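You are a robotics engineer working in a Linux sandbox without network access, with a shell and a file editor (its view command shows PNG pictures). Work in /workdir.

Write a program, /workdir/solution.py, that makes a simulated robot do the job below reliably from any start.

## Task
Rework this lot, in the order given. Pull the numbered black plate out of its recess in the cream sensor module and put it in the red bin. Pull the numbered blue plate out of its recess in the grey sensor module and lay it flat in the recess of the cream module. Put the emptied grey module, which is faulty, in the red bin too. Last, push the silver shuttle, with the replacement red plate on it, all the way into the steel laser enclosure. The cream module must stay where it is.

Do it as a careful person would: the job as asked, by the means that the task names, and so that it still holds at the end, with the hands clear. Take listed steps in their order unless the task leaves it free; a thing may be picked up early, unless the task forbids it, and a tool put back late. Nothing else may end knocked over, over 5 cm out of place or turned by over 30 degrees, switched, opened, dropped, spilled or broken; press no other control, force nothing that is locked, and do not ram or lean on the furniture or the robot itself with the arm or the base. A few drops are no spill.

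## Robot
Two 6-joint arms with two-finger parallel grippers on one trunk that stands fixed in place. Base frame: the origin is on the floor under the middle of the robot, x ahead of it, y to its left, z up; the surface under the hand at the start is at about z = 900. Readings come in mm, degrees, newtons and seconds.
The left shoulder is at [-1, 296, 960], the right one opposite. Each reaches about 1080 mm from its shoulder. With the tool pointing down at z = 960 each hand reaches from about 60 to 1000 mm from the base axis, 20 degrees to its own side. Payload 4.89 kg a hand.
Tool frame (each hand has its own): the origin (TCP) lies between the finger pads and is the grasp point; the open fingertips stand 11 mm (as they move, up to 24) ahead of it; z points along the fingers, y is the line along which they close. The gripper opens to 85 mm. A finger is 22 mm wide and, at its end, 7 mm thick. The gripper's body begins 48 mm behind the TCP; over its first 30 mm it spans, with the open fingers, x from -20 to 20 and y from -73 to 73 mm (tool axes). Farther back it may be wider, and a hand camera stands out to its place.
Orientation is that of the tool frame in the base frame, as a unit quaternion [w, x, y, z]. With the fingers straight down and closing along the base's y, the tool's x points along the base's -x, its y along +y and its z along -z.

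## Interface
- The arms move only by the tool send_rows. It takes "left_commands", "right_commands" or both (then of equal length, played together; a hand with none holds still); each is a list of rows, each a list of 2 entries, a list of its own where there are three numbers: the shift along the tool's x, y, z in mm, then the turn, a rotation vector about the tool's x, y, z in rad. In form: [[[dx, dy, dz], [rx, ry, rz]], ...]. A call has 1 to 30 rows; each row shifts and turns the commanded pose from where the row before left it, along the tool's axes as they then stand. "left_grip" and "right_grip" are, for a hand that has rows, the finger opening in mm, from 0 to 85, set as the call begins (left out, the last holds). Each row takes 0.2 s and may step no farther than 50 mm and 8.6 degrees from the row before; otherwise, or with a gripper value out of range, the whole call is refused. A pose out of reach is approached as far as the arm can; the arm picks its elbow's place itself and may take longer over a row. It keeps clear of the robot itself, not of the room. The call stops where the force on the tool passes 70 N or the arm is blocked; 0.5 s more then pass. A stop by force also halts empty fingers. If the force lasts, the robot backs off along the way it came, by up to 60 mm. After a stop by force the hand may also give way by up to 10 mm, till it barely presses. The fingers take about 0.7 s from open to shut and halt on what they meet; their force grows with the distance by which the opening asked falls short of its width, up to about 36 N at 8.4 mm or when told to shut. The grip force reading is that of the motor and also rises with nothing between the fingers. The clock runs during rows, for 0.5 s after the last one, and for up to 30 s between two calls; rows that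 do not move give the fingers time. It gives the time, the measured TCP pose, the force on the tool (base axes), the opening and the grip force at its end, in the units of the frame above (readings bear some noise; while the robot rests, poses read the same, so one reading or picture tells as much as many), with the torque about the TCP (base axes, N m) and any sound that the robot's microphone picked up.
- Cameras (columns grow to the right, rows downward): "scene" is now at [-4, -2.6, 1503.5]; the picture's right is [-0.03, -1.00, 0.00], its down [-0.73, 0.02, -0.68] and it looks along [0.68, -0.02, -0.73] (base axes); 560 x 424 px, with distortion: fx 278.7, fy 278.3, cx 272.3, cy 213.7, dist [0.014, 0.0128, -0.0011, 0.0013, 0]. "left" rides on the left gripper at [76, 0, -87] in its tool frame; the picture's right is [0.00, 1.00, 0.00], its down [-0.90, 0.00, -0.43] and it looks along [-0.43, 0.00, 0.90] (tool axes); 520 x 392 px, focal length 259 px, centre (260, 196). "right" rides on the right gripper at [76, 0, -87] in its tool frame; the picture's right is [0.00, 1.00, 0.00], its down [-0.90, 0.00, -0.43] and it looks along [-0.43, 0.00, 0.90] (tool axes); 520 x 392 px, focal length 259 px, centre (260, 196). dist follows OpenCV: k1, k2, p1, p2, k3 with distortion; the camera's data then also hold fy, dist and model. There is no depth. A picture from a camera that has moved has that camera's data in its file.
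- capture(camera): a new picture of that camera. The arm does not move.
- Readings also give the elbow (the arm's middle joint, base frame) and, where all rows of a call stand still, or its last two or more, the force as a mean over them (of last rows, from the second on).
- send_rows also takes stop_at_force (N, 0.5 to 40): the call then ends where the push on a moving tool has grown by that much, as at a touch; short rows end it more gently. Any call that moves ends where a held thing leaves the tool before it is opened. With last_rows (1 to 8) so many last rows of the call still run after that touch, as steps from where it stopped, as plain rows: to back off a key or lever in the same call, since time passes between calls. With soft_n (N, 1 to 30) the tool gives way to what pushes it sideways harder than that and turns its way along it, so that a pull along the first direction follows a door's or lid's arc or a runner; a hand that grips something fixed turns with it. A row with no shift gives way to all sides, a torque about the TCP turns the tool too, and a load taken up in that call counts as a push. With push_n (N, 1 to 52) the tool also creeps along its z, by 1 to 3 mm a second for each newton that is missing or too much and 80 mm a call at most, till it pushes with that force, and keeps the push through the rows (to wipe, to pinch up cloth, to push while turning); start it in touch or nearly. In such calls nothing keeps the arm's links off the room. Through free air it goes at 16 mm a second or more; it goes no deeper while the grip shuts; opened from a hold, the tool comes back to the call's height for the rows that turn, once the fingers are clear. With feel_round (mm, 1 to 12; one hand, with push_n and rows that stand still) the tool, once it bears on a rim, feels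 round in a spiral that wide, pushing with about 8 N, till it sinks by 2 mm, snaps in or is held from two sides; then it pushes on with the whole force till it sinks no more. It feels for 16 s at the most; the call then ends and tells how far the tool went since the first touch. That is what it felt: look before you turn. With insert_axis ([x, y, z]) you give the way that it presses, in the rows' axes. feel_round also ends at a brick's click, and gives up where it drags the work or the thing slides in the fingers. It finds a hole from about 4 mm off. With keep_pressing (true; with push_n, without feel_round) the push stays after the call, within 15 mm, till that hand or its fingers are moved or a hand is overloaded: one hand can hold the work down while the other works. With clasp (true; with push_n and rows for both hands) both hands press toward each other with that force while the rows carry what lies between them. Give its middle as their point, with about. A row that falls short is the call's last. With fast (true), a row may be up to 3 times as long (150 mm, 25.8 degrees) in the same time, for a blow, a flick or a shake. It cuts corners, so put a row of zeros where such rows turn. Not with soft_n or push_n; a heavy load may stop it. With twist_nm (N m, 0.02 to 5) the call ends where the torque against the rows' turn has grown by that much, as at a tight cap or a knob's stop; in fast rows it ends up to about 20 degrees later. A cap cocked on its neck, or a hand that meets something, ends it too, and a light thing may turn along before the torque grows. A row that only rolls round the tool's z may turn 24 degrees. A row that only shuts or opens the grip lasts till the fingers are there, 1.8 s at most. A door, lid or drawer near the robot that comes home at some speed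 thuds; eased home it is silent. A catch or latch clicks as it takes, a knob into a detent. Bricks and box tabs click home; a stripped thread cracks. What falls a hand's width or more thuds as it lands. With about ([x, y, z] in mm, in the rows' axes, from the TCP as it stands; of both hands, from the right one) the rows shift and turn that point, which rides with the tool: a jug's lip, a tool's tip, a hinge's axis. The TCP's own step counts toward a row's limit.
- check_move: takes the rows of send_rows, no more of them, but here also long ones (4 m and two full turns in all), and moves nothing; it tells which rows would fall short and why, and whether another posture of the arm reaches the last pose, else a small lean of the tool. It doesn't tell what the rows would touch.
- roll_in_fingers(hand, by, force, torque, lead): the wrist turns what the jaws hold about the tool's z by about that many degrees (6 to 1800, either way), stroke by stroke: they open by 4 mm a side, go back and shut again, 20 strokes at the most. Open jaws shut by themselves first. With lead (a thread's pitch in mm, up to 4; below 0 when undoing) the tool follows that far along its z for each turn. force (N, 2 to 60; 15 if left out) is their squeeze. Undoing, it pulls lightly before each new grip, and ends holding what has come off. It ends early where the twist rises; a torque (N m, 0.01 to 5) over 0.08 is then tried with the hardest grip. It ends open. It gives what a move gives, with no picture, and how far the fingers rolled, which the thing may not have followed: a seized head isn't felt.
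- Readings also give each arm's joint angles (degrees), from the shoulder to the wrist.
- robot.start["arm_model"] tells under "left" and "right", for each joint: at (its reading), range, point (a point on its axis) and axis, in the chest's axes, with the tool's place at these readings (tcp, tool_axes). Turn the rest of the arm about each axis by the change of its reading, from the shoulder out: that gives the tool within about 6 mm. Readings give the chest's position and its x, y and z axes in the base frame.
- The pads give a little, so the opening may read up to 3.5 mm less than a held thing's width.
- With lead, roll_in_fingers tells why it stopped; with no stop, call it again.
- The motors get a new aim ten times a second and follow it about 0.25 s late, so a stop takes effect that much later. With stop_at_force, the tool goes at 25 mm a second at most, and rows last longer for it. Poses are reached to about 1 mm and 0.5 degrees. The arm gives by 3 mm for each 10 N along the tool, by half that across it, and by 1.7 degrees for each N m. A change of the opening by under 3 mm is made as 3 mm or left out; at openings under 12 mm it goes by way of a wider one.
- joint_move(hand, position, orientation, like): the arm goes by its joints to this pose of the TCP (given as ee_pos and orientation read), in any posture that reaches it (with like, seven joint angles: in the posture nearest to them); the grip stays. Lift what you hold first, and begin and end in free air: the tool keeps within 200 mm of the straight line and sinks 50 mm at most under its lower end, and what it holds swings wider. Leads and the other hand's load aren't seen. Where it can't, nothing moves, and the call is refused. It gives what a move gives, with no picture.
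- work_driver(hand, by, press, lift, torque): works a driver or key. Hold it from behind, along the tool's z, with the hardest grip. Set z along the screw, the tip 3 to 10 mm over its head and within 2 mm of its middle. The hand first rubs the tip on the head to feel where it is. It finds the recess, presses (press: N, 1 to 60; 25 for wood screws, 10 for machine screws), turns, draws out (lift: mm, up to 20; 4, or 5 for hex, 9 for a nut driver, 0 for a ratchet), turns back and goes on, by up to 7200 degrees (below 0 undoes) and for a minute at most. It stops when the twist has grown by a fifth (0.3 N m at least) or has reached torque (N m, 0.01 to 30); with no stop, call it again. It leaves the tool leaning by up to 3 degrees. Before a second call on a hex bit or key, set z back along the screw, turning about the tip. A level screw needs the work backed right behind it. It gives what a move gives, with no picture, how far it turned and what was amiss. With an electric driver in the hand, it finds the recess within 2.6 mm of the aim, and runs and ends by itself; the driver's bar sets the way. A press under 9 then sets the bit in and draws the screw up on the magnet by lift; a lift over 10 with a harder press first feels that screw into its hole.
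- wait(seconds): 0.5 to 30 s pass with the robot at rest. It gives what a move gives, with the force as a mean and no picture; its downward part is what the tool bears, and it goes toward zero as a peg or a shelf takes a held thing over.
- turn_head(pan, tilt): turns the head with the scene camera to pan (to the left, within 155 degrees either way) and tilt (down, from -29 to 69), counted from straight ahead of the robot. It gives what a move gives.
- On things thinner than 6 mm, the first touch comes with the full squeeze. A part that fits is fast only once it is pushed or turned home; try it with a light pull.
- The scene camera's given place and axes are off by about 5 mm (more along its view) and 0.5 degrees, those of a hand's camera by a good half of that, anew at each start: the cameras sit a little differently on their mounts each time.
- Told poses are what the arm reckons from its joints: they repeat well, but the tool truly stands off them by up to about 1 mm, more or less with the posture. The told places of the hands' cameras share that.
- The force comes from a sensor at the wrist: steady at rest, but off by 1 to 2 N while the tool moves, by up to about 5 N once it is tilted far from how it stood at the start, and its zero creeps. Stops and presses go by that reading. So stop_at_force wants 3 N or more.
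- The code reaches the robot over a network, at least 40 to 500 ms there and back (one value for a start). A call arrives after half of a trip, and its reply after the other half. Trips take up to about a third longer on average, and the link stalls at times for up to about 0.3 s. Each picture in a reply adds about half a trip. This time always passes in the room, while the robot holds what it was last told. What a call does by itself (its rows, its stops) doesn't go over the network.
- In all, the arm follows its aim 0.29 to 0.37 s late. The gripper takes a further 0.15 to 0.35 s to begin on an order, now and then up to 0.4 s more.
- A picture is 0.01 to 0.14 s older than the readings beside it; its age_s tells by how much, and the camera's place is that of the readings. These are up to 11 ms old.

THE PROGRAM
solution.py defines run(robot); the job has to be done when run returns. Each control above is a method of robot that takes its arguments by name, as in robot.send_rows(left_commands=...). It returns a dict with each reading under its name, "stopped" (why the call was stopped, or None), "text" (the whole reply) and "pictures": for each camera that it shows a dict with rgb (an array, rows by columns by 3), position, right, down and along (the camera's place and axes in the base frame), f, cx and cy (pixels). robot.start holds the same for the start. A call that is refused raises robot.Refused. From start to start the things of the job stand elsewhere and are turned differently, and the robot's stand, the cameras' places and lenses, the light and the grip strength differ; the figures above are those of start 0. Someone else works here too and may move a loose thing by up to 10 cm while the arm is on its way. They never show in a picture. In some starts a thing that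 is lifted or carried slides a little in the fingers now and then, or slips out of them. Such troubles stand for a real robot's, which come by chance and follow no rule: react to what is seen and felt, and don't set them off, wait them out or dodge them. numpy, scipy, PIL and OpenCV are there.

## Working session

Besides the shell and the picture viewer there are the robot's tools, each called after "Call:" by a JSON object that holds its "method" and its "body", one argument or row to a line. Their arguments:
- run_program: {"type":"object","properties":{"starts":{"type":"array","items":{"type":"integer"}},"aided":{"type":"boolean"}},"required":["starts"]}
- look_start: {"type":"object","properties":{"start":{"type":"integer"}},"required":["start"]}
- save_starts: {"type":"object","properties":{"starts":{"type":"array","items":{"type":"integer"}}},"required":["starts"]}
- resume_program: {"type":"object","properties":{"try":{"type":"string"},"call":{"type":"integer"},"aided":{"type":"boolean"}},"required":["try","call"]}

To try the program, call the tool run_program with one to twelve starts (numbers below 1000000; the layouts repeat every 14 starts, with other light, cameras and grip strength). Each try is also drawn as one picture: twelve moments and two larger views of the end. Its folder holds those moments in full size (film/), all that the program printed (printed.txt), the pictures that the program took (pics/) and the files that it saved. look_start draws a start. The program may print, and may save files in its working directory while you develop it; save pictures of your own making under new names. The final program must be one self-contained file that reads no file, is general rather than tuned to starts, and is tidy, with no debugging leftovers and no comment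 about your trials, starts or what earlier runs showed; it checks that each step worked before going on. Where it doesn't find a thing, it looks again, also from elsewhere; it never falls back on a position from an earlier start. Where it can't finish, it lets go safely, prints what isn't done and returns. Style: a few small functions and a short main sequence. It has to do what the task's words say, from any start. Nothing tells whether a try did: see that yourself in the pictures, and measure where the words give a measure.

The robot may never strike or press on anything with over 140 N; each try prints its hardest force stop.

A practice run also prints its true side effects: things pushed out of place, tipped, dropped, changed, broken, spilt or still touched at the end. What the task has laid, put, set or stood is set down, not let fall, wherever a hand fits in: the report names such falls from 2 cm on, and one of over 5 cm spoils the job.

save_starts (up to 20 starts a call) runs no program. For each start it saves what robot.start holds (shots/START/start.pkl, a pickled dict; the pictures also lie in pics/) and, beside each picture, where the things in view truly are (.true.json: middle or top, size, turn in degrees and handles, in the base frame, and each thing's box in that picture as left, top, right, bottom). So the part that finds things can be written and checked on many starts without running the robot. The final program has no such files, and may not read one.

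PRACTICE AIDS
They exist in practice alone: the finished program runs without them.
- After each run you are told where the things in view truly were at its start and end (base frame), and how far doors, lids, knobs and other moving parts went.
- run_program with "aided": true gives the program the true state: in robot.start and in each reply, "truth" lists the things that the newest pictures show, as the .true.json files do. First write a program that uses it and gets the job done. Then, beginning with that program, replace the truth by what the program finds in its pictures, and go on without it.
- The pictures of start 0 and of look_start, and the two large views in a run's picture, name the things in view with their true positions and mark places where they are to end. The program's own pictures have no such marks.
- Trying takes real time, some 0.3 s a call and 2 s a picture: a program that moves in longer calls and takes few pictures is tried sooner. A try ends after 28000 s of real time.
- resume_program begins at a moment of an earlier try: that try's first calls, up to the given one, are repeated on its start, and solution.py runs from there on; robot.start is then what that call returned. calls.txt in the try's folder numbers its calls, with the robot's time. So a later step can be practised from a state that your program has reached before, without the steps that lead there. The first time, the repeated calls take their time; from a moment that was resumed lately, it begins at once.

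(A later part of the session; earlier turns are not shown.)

Call:
{"method": "run_program", "body": {
  "starts": [1000,1001,1002,1003,1004,1005,1006,1007,1008,1009,1010,1011]
}}

```text
start 1000: the program ran to its end; ended at 331 s after 178 calls; force stops 0; side effects: none; picture: runs/041_start1000/film.png
truly, at the start (base frame, mm): marked plate middle [475.0, 201.0, 923.0], turned -90.0 degrees; reject bin middle [807.0, 261.0, 945.0], turned 88.0 degrees; marked plate middle [640.0, -20.0, 925.0], turned -90.0 degrees; recess of the cream module top [475.0, 201.0, 922.0], turned -90.0 degrees; sensor module middle [640.0, -20.0, 913.0], turned -90.0 degrees; marking shuttle middle [661.0, -284.0, 948.0], slid to 150.0 (shut 0.0, open 150.0); sensor module middle [475.0, 201.0, 911.0], turned -90.0 degrees; laser shutter middle [664.0, -381.0, 1098.0], slid to 99.2 (shut 0.0, open 100.0)
truly, at the end (base frame, mm): reject bin middle [807.0, 261.0, 945.0], turned 88.0 degrees; marked plate middle [475.0, 202.0, 923.0], turned -90.0 degrees; recess of the cream module top [475.0, 201.0, 922.0], turned -90.0 degrees; sensor module middle [808.0, 261.0, 920.0], turned -3.0 degrees; marking shuttle middle [661.0, -434.0, 948.0], slid to -0.0 (shut 0.0, open 150.0); sensor module middle [475.0, 201.0, 911.0], turned -90.0 degrees
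truly, parts that move: marking shuttle slides from 0 (shut) to 150 (open) mm: 150 at the start, -0 to 150 on the way, -0 at the end; laser shutter slides from 0 (shut) to 100 (open) mm: 99.2 at the start, 99.2 to 99.2 on the way, 99.2 at the end; left lid screw of the cream module turns from 0 (shut) to 1800 (open) degrees: 0 at the start, 0 to 0 on the way, 0 at the end; right lid screw of the cream module turns from 0 (shut) to 1800 (open) degrees: 0 at the start, 0 to 0 on the way, 0 at the end; right lid screw of the grey module turns from 0 (shut) to 1800 (open) degrees: 0 at the start, 0 to 0 on the way, 0 at the end; left lid screw of the grey module turns from 0 (shut) to 1800 (open) degrees: 0 at the start, 0 to 0 on the way, 0 at the end

start 1001: the program ran to its end; ended at 239 s after 148 calls; force stops 0; side effects: none; picture: runs/041_start1001/film.png
truly, at the start (base frame, mm): marked plate middle [475.0, 301.0, 923.0], turned -90.0 degrees; reject bin middle [702.0, 280.0, 945.0], turned 167.0 degrees; marked plate middle [640.0, 80.0, 925.0], turned -90.0 degrees; recess of the cream module top [475.0, 301.0, 922.0], turned -90.0 degrees; sensor module middle [640.0, 80.0, 913.0], turned -90.0 degrees; marking shuttle middle [661.0, -184.0, 948.0], slid to 150.0 (shut 0.0, open 150.0); sensor module middle [475.0, 301.0, 911.0], turned -90.0 degrees; laser shutter middle [664.0, -281.0, 1098.0], slid to 99.2 (shut 0.0, open 100.0); blank plate middle [660.0, -220.0, 955.0], turned -90.0 degrees
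truly, at the end (base frame, mm): reject bin middle [702.0, 280.0, 945.0], turned 167.0 degrees; marked plate middle [474.0, 303.0, 923.0], turned -90.0 degrees; recess of the cream module top [474.0, 301.0, 922.0], turned -90.0 degrees; sensor module middle [702.0, 280.0, 920.0], turned -104.0 degrees; marking shuttle middle [661.0, -334.0, 948.0], slid to -0.0 (shut 0.0, open 150.0); sensor module middle [474.0, 301.0, 911.0], turned -90.0 degrees; laser shutter middle [664.0, -281.0, 1098.0], slid to 99.2 (shut 0.0, open 100.0)
truly, parts that move: marking shuttle slides from 0 (shut) to 150 (open) mm: 150 at the start, -0 to 150 on the way, -0 at the end; laser shutter slides from 0 (shut) to 100 (open) mm: 99.2 at the start, 99.2 to 99.2 on the way, 99.2 at the end; left lid screw of the cream module turns from 0 (shut) to 1800 (open) degrees: 0 at the start, 0 to 0 on the way, 0 at the end; right lid screw of the cream module turns from 0 (shut) to 1800 (open) degrees: 0 at the start, 0 to 0 on the way, 0 at the end; left lid screw of the grey module turns from 0 (shut) to 1800 (open) degrees: 0 at the start, 0 to 0 on the way, 0 at the end; right lid screw of the grey module turns from 0 (shut) to 1800 (open) degrees: 0 at the start, 0 to 0 on the way, 0 at the end

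start 1002: the program ran to its end; ended at 306 s after 173 calls; force stops 0; side effects: none; picture: runs/041_start1002/film.png
truly, at the start (base frame, mm): marked plate middle [425.0, 251.0, 923.0], turned -90.0 degrees; reject bin middle [619.0, 240.0, 945.0], turned -41.0 degrees; marked plate middle [590.0, 30.0, 925.0], turned -90.0 degrees; recess of the cream module top [425.0, 251.0, 922.0], turned -90.0 degrees; sensor module middle [590.0, 30.0, 913.0], turned -90.0 degrees; marking shuttle middle [611.0, -234.0, 948.0], slid to 150.0 (shut 0.0, open 150.0); sensor module middle [425.0, 251.0, 911.0], turned -90.0 degrees; laser shutter middle [614.0, -331.0, 1098.0], slid to 99.2 (shut 0.0, open 100.0); right lid screw of the cream module middle [425.0, 187.0, 928.0], turned to 0.0 degrees (shut 0.0, open 1800.0); left lid screw of the cream module middle [425.0, 315.0, 928.0], turned to 0.0 degrees (shut 0.0, open 1800.0); blank plate middle [610.0, -270.0, 955.0], turned -90.0 degrees; right lid screw of the grey module middle [590.0, -34.0, 930.0], turned to 0.0 degrees (shut 0.0, open 1800.0); blue slotted tray middle [597.0, 567.0, 930.0], turned -90.0 degrees
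truly, at the end (base frame, mm): marked plate middle [603.0, 209.0, 905.0], turned 91.0 degrees; reject bin middle [619.0, 240.0, 945.0], turned -41.0 degrees; marked plate middle [425.0, 252.0, 923.0], turned -90.0 degrees; recess of the cream module top [425.0, 251.0, 922.0], turned -90.0 degrees; sensor module middle [618.0, 240.0, 920.0], turned 49.0 degrees; marking shuttle middle [611.0, -384.0, 948.0], slid to -0.0 (shut 0.0, open 150.0); sensor module middle [425.0, 251.0, 911.0], turned -90.0 degrees; laser shutter middle [614.0, -331.0, 1098.0], slid to 99.2 (shut 0.0, open 100.0); electric screwdriver middle [875.0, -19.0, 1102.0], turned -90.0 degrees
truly, parts that move: marking shuttle slides from 0 (shut) to 150 (open) mm: 150 at the start, -0 to 150 on the way, -0 at the end; laser shutter slides from 0 (shut) to 100 (open) mm: 99.2 at the start, 99.2 to 99.2 on the way, 99.2 at the end; right lid screw of the cream module turns from 0 (shut) to 1800 (open) degrees: 0 at the start, 0 to 0 on the way, 0 at the end; left lid screw of the cream module turns from 0 (shut) to 1800 (open) degrees: 0 at the start, 0 to 0 on the way, 0 at the end; right lid screw of the grey module turns from 0 (shut) to 1800 (open) degrees: 0 at the start, 0 to 0 on the way, 0 at the end; left lid screw of the grey module turns from 0 (shut) to 1800 (open) degrees: 0 at the start, 0 to 0 on the way, 0 at the end

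start 1003: the program ran to its end; ended at 270 s after 159 calls; force stops 0; side effects: none; picture: runs/041_start1003/film.png
truly, at the start (base frame, mm): marked plate middle [425.0, 251.0, 923.0], turned -90.0 degrees; reject bin middle [633.0, 259.0, 945.0], turned -103.0 degrees; marked plate middle [590.0, 30.0, 925.0], turned -90.0 degrees; recess of the cream module top [425.0, 251.0, 922.0], turned -90.0 degrees; sensor module middle [590.0, 30.0, 913.0], turned -90.0 degrees; marking shuttle middle [611.0, -234.0, 948.0], slid to 150.0 (shut 0.0, open 150.0); sensor module middle [425.0, 251.0, 911.0], turned -90.0 degrees; right lid screw of the cream module middle [425.0, 187.0, 928.0], turned to 0.0 degrees (shut 0.0, open 1800.0); left lid screw of the grey module middle [590.0, 94.0, 930.0], turned to 0.0 degrees (shut 0.0, open 1800.0); left lid screw of the cream module middle [425.0, 315.0, 928.0], turned to 0.0 degrees (shut 0.0, open 1800.0); right lid screw of the grey module middle [590.0, -34.0, 930.0], turned to 0.0 degrees (shut 0.0, open 1800.0); laser shutter middle [614.0, -331.0, 1098.0], slid to 99.2 (shut 0.0, open 100.0); electric screwdriver middle [875.0, -19.0, 1102.0], turned -90.0 degrees; blank plate middle [610.0, -270.0, 955.0], turned -90.0 degrees
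truly, at the end (base frame, mm): marked plate middle [632.0, 260.0, 905.0], turned -103.0 degrees; reject bin middle [633.0, 259.0, 945.0], turned -103.0 degrees; marked plate middle [425.0, 251.0, 923.0], turned -90.0 degrees; recess of the cream module top [425.0, 251.0, 922.0], turned -90.0 degrees; sensor module middle [632.0, 259.0, 920.0], turned -13.0 degrees; marking shuttle middle [611.0, -384.0, 948.0], slid to -0.0 (shut 0.0, open 150.0); sensor module middle [425.0, 251.0, 911.0], turned -90.0 degrees; laser shutter middle [614.0, -331.0, 1098.0], slid to 99.2 (shut 0.0, open 100.0); electric screwdriver middle [875.0, -19.0, 1102.0], turned -90.0 degrees
truly, parts that move: marking shuttle slides from 0 (shut) to 150 (open) mm: 150 at the start, -0 to 150 on the way, -0 at the end; right lid screw of the cream module turns from 0 (shut) to 1800 (open) degrees: 0 at the start, 0 to 0 on the way, 0 at the end; left lid screw of the grey module turns from 0 (shut) to 1800 (open) degrees: 0 at the start, 0 to 0 on the way, 0 at the end; left lid screw of the cream module turns from 0 (shut) to 1800 (open) degrees: 0 at the start, 0 to 0 on the way, 0 at the end; right lid screw of the grey module turns from 0 (shut) to 1800 (open) degrees: 0 at the start, 0 to 0 on the way, 0 at the end; laser shutter slides from 0 (shut) to 100 (open) mm: 99.2 at the start, 99.2 to 99.2 on the way, 99.2 at the end

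start 1004: the program ran to its end; ended at 306 s after 155 calls; force stops 0; side effects: none; picture: runs/041_start1004/film.png
truly, at the start (base frame, mm): marked plate middle [425.0, 251.0, 923.0], turned -90.0 degrees; reject bin middle [740.0, 219.0, 945.0], turned 103.0 degrees; marked plate middle [590.0, 30.0, 925.0], turned -90.0 degrees; recess of the cream module top [425.0, 251.0, 922.0], turned -90.0 degrees; sensor module middle [590.0, 30.0, 913.0], turned -90.0 degrees; marking shuttle middle [611.0, -234.0, 948.0], slid to 150.0 (shut 0.0, open 150.0); sensor module middle [425.0, 251.0, 911.0], turned -90.0 degrees; laser shutter middle [614.0, -331.0, 1098.0], slid to 99.2 (shut 0.0, open 100.0); blank plate middle [610.0, -270.0, 955.0], turned -90.0 degrees; right lid screw of the cream module middle [425.0, 187.0, 928.0], turned to 0.0 degrees (shut 0.0, open 1800.0)
truly, at the end (base frame, mm): marked plate middle [738.0, 219.0, 905.0], turned -77.0 degrees; reject bin middle [740.0, 219.0, 945.0], turned 103.0 degrees; marked plate middle [424.0, 252.0, 923.0], turned -90.0 degrees; recess of the cream module top [425.0, 251.0, 922.0], turned -90.0 degrees; sensor module middle [739.0, 218.0, 920.0], turned 13.0 degrees; marking shuttle middle [611.0, -384.0, 948.0], slid to -0.0 (shut 0.0, open 150.0); sensor module middle [425.0, 251.0, 911.0], turned -90.0 degrees; laser shutter middle [614.0, -331.0, 1098.0], slid to 99.2 (shut 0.0, open 100.0); electric screwdriver middle [875.0, -19.0, 1102.0], turned -90.0 degrees
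truly, parts that move: marking shuttle slides from 0 (shut) to 150 (open) mm: 150 at the start, -0 to 150 on the way, -0 at the end; laser shutter slides from 0 (shut) to 100 (open) mm: 99.2 at the start, 99.2 to 99.2 on the way, 99.2 at the end; right lid screw of the cream module turns from 0 (shut) to 1800 (open) degrees: 0 at the start, 0 to 0 on the way, 0 at the end; left lid screw of the cream module turns from 0 (shut) to 1800 (open) degrees: 0 at the start, 0 to 0 on the way, 0 at the end; left lid screw of the grey module turns from 0 (shut) to 1800 (open) degrees: 0 at the start, 0 to 0 on the way, 0 at the end; right lid screw of the grey module turns from 0 (shut) to 1800 (open) degrees: 0 at the start, 0 to 0 on the way, 0 at the end

start 1005: the program ran to its end; ended at 230 s after 139 calls; force stops 0; side effects: none; picture: runs/041_start1005/film.png
truly, at the start (base frame, mm): marked plate middle [425.0, 201.0, 923.0], turned -90.0 degrees; reject bin middle [757.0, 157.0, 945.0], turned -142.0 degrees; marked plate middle [590.0, -20.0, 925.0], turned -90.0 degrees; recess of the cream module top [425.0, 201.0, 922.0], turned -90.0 degrees; sensor module middle [590.0, -20.0, 913.0], turned -90.0 degrees; marking shuttle middle [611.0, -284.0, 948.0], slid to 150.0 (shut 0.0, open 150.0); sensor module middle [425.0, 201.0, 911.0], turned -90.0 degrees; laser shutter middle [614.0, -381.0, 1098.0], slid to 99.2 (shut 0.0, open 100.0); blank plate middle [610.0, -320.0, 955.0], turned -90.0 degrees; right lid screw of the cream module middle [425.0, 137.0, 928.0], turned to 0.0 degrees (shut 0.0, open 1800.0)
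truly, at the end (base frame, mm): reject bin middle [757.0, 157.0, 945.0], turned -142.0 degrees; marked plate middle [426.0, 200.0, 923.0], turned -90.0 degrees; recess of the cream module top [426.0, 201.0, 922.0], turned -90.0 degrees; sensor module middle [756.0, 157.0, 920.0], turned -51.0 degrees; marking shuttle middle [611.0, -434.0, 948.0], slid to -0.0 (shut 0.0, open 150.0); sensor module middle [426.0, 201.0, 911.0], turned -90.0 degrees; laser shutter middle [614.0, -381.0, 1098.0], slid to 99.2 (shut 0.0, open 100.0)
truly, parts that move: marking shuttle slides from 0 (shut) to 150 (open) mm: 150 at the start, 0 to 150 on the way, -0 at the end; laser shutter slides from 0 (shut) to 100 (open) mm: 99.2 at the start, 99.2 to 99.2 on the way, 99.2 at the end; right lid screw of the cream module turns from 0 (shut) to 1800 (open) degrees: 0 at the start, 0 to 0 on the way, 0 at the end; left lid screw of the cream module turns from 0 (shut) to 1800 (open) degrees: 0 at the start, 0 to 0 on the way, 0 at the end; left lid screw of the grey module turns from 0 (shut) to 1800 (open) degrees: 0 at the start, 0 to 0 on the way, 0 at the end; right lid screw of the grey module turns from 0 (shut) to 1800 (open) degrees: 0 at the start, 0 to 0 on the way, 0 at the end

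start 1006: the program ran to its end; ended at 249 s after 139 calls; force stops 0; side effects: none; picture: runs/041_start1006/film.png
truly, at the start (base frame, mm): marked plate middle [475.0, 251.0, 923.0], turned -90.0 degrees; reject bin middle [752.0, 286.0, 945.0], turned 133.0 degrees; marked plate middle [640.0, 30.0, 925.0], turned -90.0 degrees; recess of the cream module top [475.0, 251.0, 922.0], turned -90.0 degrees; sensor module middle [640.0, 30.0, 913.0], turned -90.0 degrees; marking shuttle middle [661.0, -234.0, 948.0], slid to 150.0 (shut 0.0, open 150.0); sensor module middle [475.0, 251.0, 911.0], turned -90.0 degrees; laser shutter middle [664.0, -331.0, 1098.0], slid to 99.2 (shut 0.0, open 100.0); blank plate middle [660.0, -270.0, 955.0], turned -90.0 degrees
truly, at the end (base frame, mm): reject bin middle [752.0, 286.0, 945.0], turned 133.0 degrees; marked plate middle [473.0, 252.0, 923.0], turned -90.0 degrees; recess of the cream module top [475.0, 251.0, 922.0], turned -90.0 degrees; sensor module middle [752.0, 286.0, 920.0], turned 44.0 degrees; marking shuttle middle [661.0, -384.0, 948.0], slid to -0.0 (shut 0.0, open 150.0); sensor module middle [475.0, 251.0, 911.0], turned -90.0 degrees
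truly, parts that move: marking shuttle slides from 0 (shut) to 150 (open) mm: 150 at the start, -0 to 150 on the way, -0 at the end; laser shutter slides from 0 (shut) to 100 (open) mm: 99.2 at the start, 99.2 to 99.2 on the way, 99.2 at the end; right lid screw of the cream module turns from 0 (shut) to 1800 (open) degrees: 0 at the start, 0 to 0 on the way, 0 at the end; left lid screw of the cream module turns from 0 (shut) to 1800 (open) degrees: 0 at the start, 0 to 0 on the way, 0 at the end; left lid screw of the grey module turns from 0 (shut) to 1800 (open) degrees: 0 at the start, 0 to 0 on the way, 0 at the end; right lid screw of the grey module turns from 0 (shut) to 1800 (open) degrees: 0 at the start, 0 to 0 on the way, 0 at the end

start 1007: the program ran to its end; ended at 364 s after 214 calls; force stops 0; side effects: none; picture: runs/041_start1007/film.png
truly, at the start (base frame, mm): marked plate middle [475.0, 251.0, 923.0], turned -90.0 degrees; reject bin middle [641.0, 247.0, 945.0], turned 71.0 degrees; marked plate middle [640.0, 30.0, 925.0], turned -90.0 degrees; recess of the cream module top [475.0, 251.0, 922.0], turned -90.0 degrees; sensor module middle [640.0, 30.0, 913.0], turned -90.0 degrees; marking shuttle middle [661.0, -234.0, 948.0], slid to 150.0 (shut 0.0, open 150.0); sensor module middle [475.0, 251.0, 911.0], turned -90.0 degrees; laser shutter middle [664.0, -331.0, 1098.0], slid to 99.2 (shut 0.0, open 100.0); blank plate middle [660.0, -270.0, 955.0], turned -90.0 degrees; right lid screw of the cream module middle [475.0, 187.0, 928.0], turned to 0.0 degrees (shut 0.0, open 1800.0)
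truly, at the end (base frame, mm): reject bin middle [734.0, 284.0, 945.0], turned 66.0 degrees; marked plate middle [476.0, 251.0, 923.0], turned -90.0 degrees; recess of the cream module top [476.0, 251.0, 922.0], turned -90.0 degrees; sensor module middle [734.0, 285.0, 920.0], turned -25.0 degrees; marking shuttle middle [661.0, -384.0, 948.0], slid to -0.0 (shut 0.0, open 150.0); sensor module middle [476.0, 251.0, 911.0], turned -90.0 degrees
truly, parts that move: marking shuttle slides from 0 (shut) to 150 (open) mm: 150 at the start, -0 to 150 on the way, -0 at the end; laser shutter slides from 0 (shut) to 100 (open) mm: 99.2 at the start, 99.2 to 99.2 on the way, 99.2 at the end; right lid screw of the cream module turns from 0 (shut) to 1800 (open) degrees: 0 at the start, 0 to 0 on the way, 0 at the end; left lid screw of the cream module turns from 0 (shut) to 1800 (open) degrees: 0 at the start, 0 to 0 on the way, 0 at the end; left lid screw of the grey module turns from 0 (shut) to 1800 (open) degrees: 0 at the start, 0 to 0 on the way, 0 at the end; right lid screw of the grey module turns from 0 (shut) to 1800 (open) degrees: 0 at the start, 0 to 0 on the way, 0 at the end

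start 1008: the program ran to its end; ended at 261 s after 161 calls; force stops 0; side effects: none; picture: runs/041_start1008/film.png
truly, at the start (base frame, mm): marked plate middle [425.0, 201.0, 923.0], turned -90.0 degrees; reject bin middle [748.0, 214.0, 945.0], turned -176.0 degrees; marked plate middle [590.0, -20.0, 925.0], turned -90.0 degrees; recess of the cream module top [425.0, 201.0, 922.0], turned -90.0 degrees; sensor module middle [590.0, -20.0, 913.0], turned -90.0 degrees; marking shuttle middle [611.0, -284.0, 948.0], slid to 150.0 (shut 0.0, open 150.0); sensor module middle [425.0, 201.0, 911.0], turned -90.0 degrees; left lid screw of the cream module middle [425.0, 265.0, 928.0], turned to 0.0 degrees (shut 0.0, open 1800.0); laser shutter middle [614.0, -381.0, 1098.0], slid to 99.2 (shut 0.0, open 100.0); right lid screw of the cream module middle [425.0, 137.0, 928.0], turned to 0.0 degrees (shut 0.0, open 1800.0); blank plate middle [610.0, -320.0, 955.0], turned -90.0 degrees; right lid screw of the grey module middle [590.0, -84.0, 930.0], turned to 0.0 degrees (shut 0.0, open 1800.0); blue slotted tray middle [597.0, 517.0, 930.0], turned -90.0 degrees; black feed box middle [679.0, 537.0, 935.0], turned -90.0 degrees
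truly, at the end (base frame, mm): reject bin middle [748.0, 214.0, 945.0], turned -176.0 degrees; marked plate middle [423.0, 201.0, 923.0], turned -90.0 degrees; recess of the cream module top [425.0, 201.0, 922.0], turned -90.0 degrees; sensor module middle [748.0, 214.0, 920.0], turned -86.0 degrees; marking shuttle middle [611.0, -434.0, 948.0], slid to -0.0 (shut 0.0, open 150.0); sensor module middle [425.0, 201.0, 911.0], turned -90.0 degrees; laser shutter middle [614.0, -381.0, 1098.0], slid to 99.2 (shut 0.0, open 100.0)
truly, parts that move: marking shuttle slides from 0 (shut) to 150 (open) mm: 150 at the start, -0 to 150 on the way, -0 at the end; left lid screw of the cream module turns from 0 (shut) to 1800 (open) degrees: 0 at the start, 0 to 0 on the way, 0 at the end; laser shutter slides from 0 (shut) to 100 (open) mm: 99.2 at the start, 99.2 to 99.2 on the way, 99.2 at the end; right lid screw of the cream module turns from 0 (shut) to 1800 (open) degrees: 0 at the start, 0 to 0 on the way, 0 at the end; right lid screw of the grey module turns from 0 (shut) to 1800 (open) degrees: 0 at the start, 0 to 0 on the way, 0 at the end; left lid screw of the grey module turns from 0 (shut) to 1800 (open) degrees: 0 at the start, 0 to 0 on the way, 0 at the end

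start 1009: the program ran to its end; ended at 273 s after 139 calls; force stops 0; side effects: none; picture: runs/041_start1009/film.png
truly, at the start (base frame, mm): marked plate middle [425.0, 251.0, 923.0], turned -90.0 degrees; reject bin middle [756.0, 272.0, 945.0], turned -64.0 degrees; marked plate middle [590.0, 30.0, 925.0], turned -90.0 degrees; recess of the cream module top [425.0, 251.0, 922.0], turned -90.0 degrees; sensor module middle [590.0, 30.0, 913.0], turned -90.0 degrees; marking shuttle middle [611.0, -234.0, 948.0], slid to 150.0 (shut 0.0, open 150.0); sensor module middle [425.0, 251.0, 911.0], turned -90.0 degrees; laser shutter middle [614.0, -331.0, 1098.0], slid to 99.2 (shut 0.0, open 100.0); right lid screw of the cream module middle [425.0, 187.0, 928.0], turned to 0.0 degrees (shut 0.0, open 1800.0); left lid screw of the cream module middle [425.0, 315.0, 928.0], turned to 0.0 degrees (shut 0.0, open 1800.0); blank plate middle [610.0, -270.0, 955.0], turned -90.0 degrees
truly, at the end (base frame, mm): marked plate middle [754.0, 273.0, 905.0], turned -64.0 degrees; reject bin middle [756.0, 272.0, 945.0], turned -64.0 degrees; marked plate middle [425.0, 252.0, 923.0], turned -90.0 degrees; recess of the cream module top [426.0, 251.0, 922.0], turned -90.0 degrees; sensor module middle [757.0, 273.0, 920.0], turned 25.0 degrees; marking shuttle middle [611.0, -384.0, 948.0], slid to -0.0 (shut 0.0, open 150.0); sensor module middle [426.0, 251.0, 911.0], turned -90.0 degrees; laser shutter middle [614.0, -331.0, 1098.0], slid to 99.2 (shut 0.0, open 100.0); electric screwdriver middle [875.0, -19.0, 1102.0], turned -90.0 degrees
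truly, parts that move: marking shuttle slides from 0 (shut) to 150 (open) mm: 150 at the start, -0 to 150 on the way, -0 at the end; laser shutter slides from 0 (shut) to 100 (open) mm: 99.2 at the start, 99.2 to 99.2 on the way, 99.2 at the end; right lid screw of the cream module turns from 0 (shut) to 1800 (open) degrees: 0 at the start, 0 to 0 on the way, 0 at the end; left lid screw of the cream module turns from 0 (shut) to 1800 (open) degrees: 0 at the start, 0 to 0 on the way, 0 at the end; left lid screw of the grey module turns from 0 (shut) to 1800 (open) degrees: 0 at the start, 0 to 0 on the way, 0 at the end; right lid screw of the grey module turns from 0 (shut) to 1800 (open) degrees: 0 at the start, 0 to 0 on the way, 0 at the end

start 1010: the program ran to its end; ended at 716 s after 373 calls; force stops 1, the hardest at 70 N; side effects: marked doesn't lie flat; picture: runs/041_start1010/film.png
truly, at the start (base frame, mm): marked plate middle [425.0, 251.0, 923.0], turned -90.0 degrees; reject bin middle [727.0, 149.0, 945.0], turned 176.0 degrees; marked plate middle [590.0, 30.0, 925.0], turned -90.0 degrees; recess of the cream module top [425.0, 251.0, 922.0], turned -90.0 degrees; sensor module middle [590.0, 30.0, 913.0], turned -90.0 degrees; marking shuttle middle [611.0, -234.0, 948.0], slid to 150.0 (shut 0.0, open 150.0); sensor module middle [425.0, 251.0, 911.0], turned -90.0 degrees; laser shutter middle [614.0, -331.0, 1098.0], slid to 99.2 (shut 0.0, open 100.0); right lid screw of the cream module middle [425.0, 187.0, 928.0], turned to 0.0 degrees (shut 0.0, open 1800.0); blank plate middle [610.0, -270.0, 955.0], turned -90.0 degrees
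truly, at the end (base frame, mm): marked plate middle [726.0, 151.0, 905.0], turned -3.0 degrees; reject bin middle [727.0, 149.0, 945.0], turned 176.0 degrees; marked plate middle [437.0, 251.0, 926.0], turned -85.0 degrees; recess of the cream module top [424.0, 251.0, 927.0], turned -90.0 degrees; sensor module middle [590.0, 30.0, 913.0], turned -90.0 degrees; marking shuttle middle [611.0, -234.0, 948.0], slid to 150.0 (shut 0.0, open 150.0); sensor module middle [422.0, 251.0, 917.0], turned -90.0 degrees; right lid screw of the cream module middle [425.0, 187.0, 933.0], turned to 0.0 degrees (shut 0.0, open 1800.0); right lid screw of the grey module middle [591.0, -34.0, 930.0], turned to 0.0 degrees (shut 0.0, open 1800.0); left lid screw of the cream module middle [425.0, 315.0, 933.0], turned to 0.0 degrees (shut 0.0, open 1800.0); laser shutter middle [614.0, -331.0, 1098.0], slid to 99.2 (shut 0.0, open 100.0); electric screwdriver middle [875.0, -19.0, 1102.0], turned -90.0 degrees
truly, parts that move: marking shuttle slides from 0 (shut) to 150 (open) mm: 150 at the start, 150 to 150 on the way, 150 at the end; laser shutter slides from 0 (shut) to 100 (open) mm: 99.2 at the start, 99.2 to 99.2 on the way, 99.2 at the end; right lid screw of the cream module turns from 0 (shut) to 1800 (open) degrees: 0 at the start, 0 to 0 on the way, 0 at the end; left lid screw of the cream module turns from 0 (shut) to 1800 (open) degrees: 0 at the start, 0 to 0 on the way, 0 at the end; left lid screw of the grey module turns from 0 (shut) to 1800 (open) degrees: 0 at the start, 0 to 0 on the way, 0 at the end; right lid screw of the grey module turns from 0 (shut) to 1800 (open) degrees: 0 at the start, 0 to 0 on the way, 0 at the end
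Stopped: the blue plate could not be put in its place. Not done: blue plate into the cream module; grey module into the bin; shuttle into the enclosure.

start 1011: the program ran to its end; ended at 423 s after 258 calls; force stops 0; side effects: none; picture: runs/041_start1011/film.png
truly, at the start (base frame, mm): marked plate middle [425.0, 251.0, 923.0], turned -90.0 degrees; reject bin middle [785.0, 136.0, 945.0], turned 19.0 degrees; marked plate middle [590.0, 30.0, 925.0], turned -90.0 degrees; recess of the cream module top [425.0, 251.0, 922.0], turned -90.0 degrees; sensor module middle [590.0, 30.0, 913.0], turned -90.0 degrees; marking shuttle middle [611.0, -234.0, 948.0], slid to 150.0 (shut 0.0, open 150.0); sensor module middle [425.0, 251.0, 911.0], turned -90.0 degrees; laser shutter middle [614.0, -331.0, 1098.0], slid to 99.2 (shut 0.0, open 100.0); right lid screw of the cream module middle [425.0, 187.0, 928.0], turned to 0.0 degrees (shut 0.0, open 1800.0); left lid screw of the cream module middle [425.0, 315.0, 928.0], turned to 0.0 degrees (shut 0.0, open 1800.0); blank plate middle [610.0, -270.0, 955.0], turned -90.0 degrees
truly, at the end (base frame, mm): reject bin middle [786.0, 135.0, 945.0], turned 19.0 degrees; marked plate middle [424.0, 251.0, 923.0], turned -90.0 degrees; recess of the cream module top [424.0, 251.0, 922.0], turned -90.0 degrees; sensor module middle [786.0, 135.0, 920.0], turned -71.0 degrees; marking shuttle middle [611.0, -384.0, 948.0], slid to -0.0 (shut 0.0, open 150.0); sensor module middle [424.0, 251.0, 911.0], turned -90.0 degrees; laser shutter middle [614.0, -331.0, 1098.0], slid to 99.2 (shut 0.0, open 100.0); electric screwdriver middle [875.0, -19.0, 1102.0], turned -90.0 degrees
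truly, parts that move: marking shuttle slides from 0 (shut) to 150 (open) mm: 150 at the start, -0 to 150 on the way, -0 at the end; laser shutter slides from 0 (shut) to 100 (open) mm: 99.2 at the start, 99.2 to 99.2 on the way, 99.2 at the end; right lid screw of the cream module turns from 0 (shut) to 1800 (open) degrees: 0 at the start, 0 to 0 on the way, 0 at the end; left lid screw of the cream module turns from 0 (shut) to 1800 (open) degrees: 0 at the start, 0 to 0 on the way, 0 at the end; left lid screw of the grey module turns from 0 (shut) to 1800 (open) degrees: 0 at the start, 0 to 0 on the way, 0 at the end; right lid screw of the grey module turns from 0 (shut) to 1800 (open) degrees: 0 at the start, 0 to 0 on the way, 0 at the end
```

```bash
cd /workdir && python dev/short.py 041_start1010 | head -150
```

```text
## 041_start1010
33 BIN 727,150,267
36 AT black #4 [424, 251, 924, 90] s0.65
54 AT black #8 [416, 252, 924, -90] s0.62 | h49.7 | SLIP [412 251 960]
80 AT black #12 [475, 253, 912, 90, 0, 26] s0.47 | edge
111 AT black #15 [497, 252, 901, 90] s0.52 | push_clear
137 AT black #18 [504, 332, 900, 92] s0.55 | stop stopped in row 22 (left hand): the force on the tool passed its limit [484.9 403.6 945.0] gap 0.0 F [1.1, 0.0, 1.2] | push_clear
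153 AT black #20 [504, 332, 900, 92] s0.56 | h50.0 | foot 1.0
193 AT black #23 [726, 150, 905, -3] s0.49 | lies_in_bin
199 AT blue  #25 [590, 31, 927, 90] s0.57
222 AT blue  #30 [583, 31, 926, -90] s0.61 | h50.0
260 AT blue  #36 [436, 252, 926, -86, 1, -12] s0.55 | pinch_up=F
277 AT blue  #38 [437, 251, 926, -86, 1, -12] s0.57 | pinch_up=F
293 AT blue  #40 [436, 252, 927, -86, 2, -13] s0.55 | pinch_up=F
310 AT blue  #42 [437, 252, 926, -86, 2, -13] s0.54 | pinch_up=F
326 AT blue  #44 [437, 251, 926, -86, 1, -12] s0.57 | pinch_up=F
342 AT blue  #46 [437, 252, 926, -86, 1, -12] s0.55 | pinch_up=F
357 AT blue  #48 [437, 252, 927, -86, 2, -13] s0.55 | pinch_up=F
374 AT blue  #50 [437, 252, 927, -86, 2, -12] s0.56 | pinch_up=F
389 AT blue  #52 [437, 252, 926, -86, 1, -12] s0.55 | pinch_up=F
405 AT blue  #54 [437, 252, 927, -86, 2, -13] s0.56 | pinch_up=F
422 AT blue  #56 [437, 251, 926, -86, 2, -13] s0.55 | pinch_up=F
438 AT blue  #58 [437, 252, 926, -86, 1, -12] s0.55 | pinch_up=F
454 AT blue  #60 [437, 252, 927, -85, 2, -12] s0.55 | pinch_up=F
470 AT blue  #62 [437, 251, 926, -85, 1, -11] s0.54 | pinch_up=F
487 AT blue  #64 [437, 252, 927, -86, 2, -13] s0.55 | pinch_up=F
503 AT blue  #66 [437, 252, 927, -85, 2, -12] s0.54 | pinch_up=F
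519 AT blue  #68 [437, 252, 926, -85, 2, -12] s0.55 | pinch_up=F
535 AT blue  #70 [437, 251, 926, -85, 1, -12] s0.56 | pinch_up=F
551 AT blue  #72 [437, 252, 927, -85, 1, -12] s0.55 | pinch_up=F
568 AT blue  #74 [437, 252, 927, -85, 2, -12] s0.54 | pinch_up=F
584 AT blue  #76 [437, 252, 927, -85, 2, -13] s0.54 | pinch_up=F
600 AT blue  #78 [437, 251, 926, -85, 1, -12] s0.56 | pinch_up=F
616 AT blue  #80 [437, 251, 926, -85, 1, -12] s0.55 | pinch_up=F
632 AT blue  #82 [437, 252, 927, -85, 2, -13] s0.54 | pinch_up=F
648 AT blue  #84 [437, 252, 926, -85, 2, -12] s0.54 | pinch_up=F
664 AT blue  #86 [437, 252, 927, -85, 2, -13] s0.55 | pinch_up=F
680 AT blue  #88 [437, 251, 926, -85, 1, -12] s0.57 | pinch_up=F
696 AT blue  #90 [437, 252, 926, -85, 1, -12] s0.56 | pinch_up=F
712 AT blue  #92 [437, 252, 927, -85, 2, -13] s0.55
712 withdraw
```

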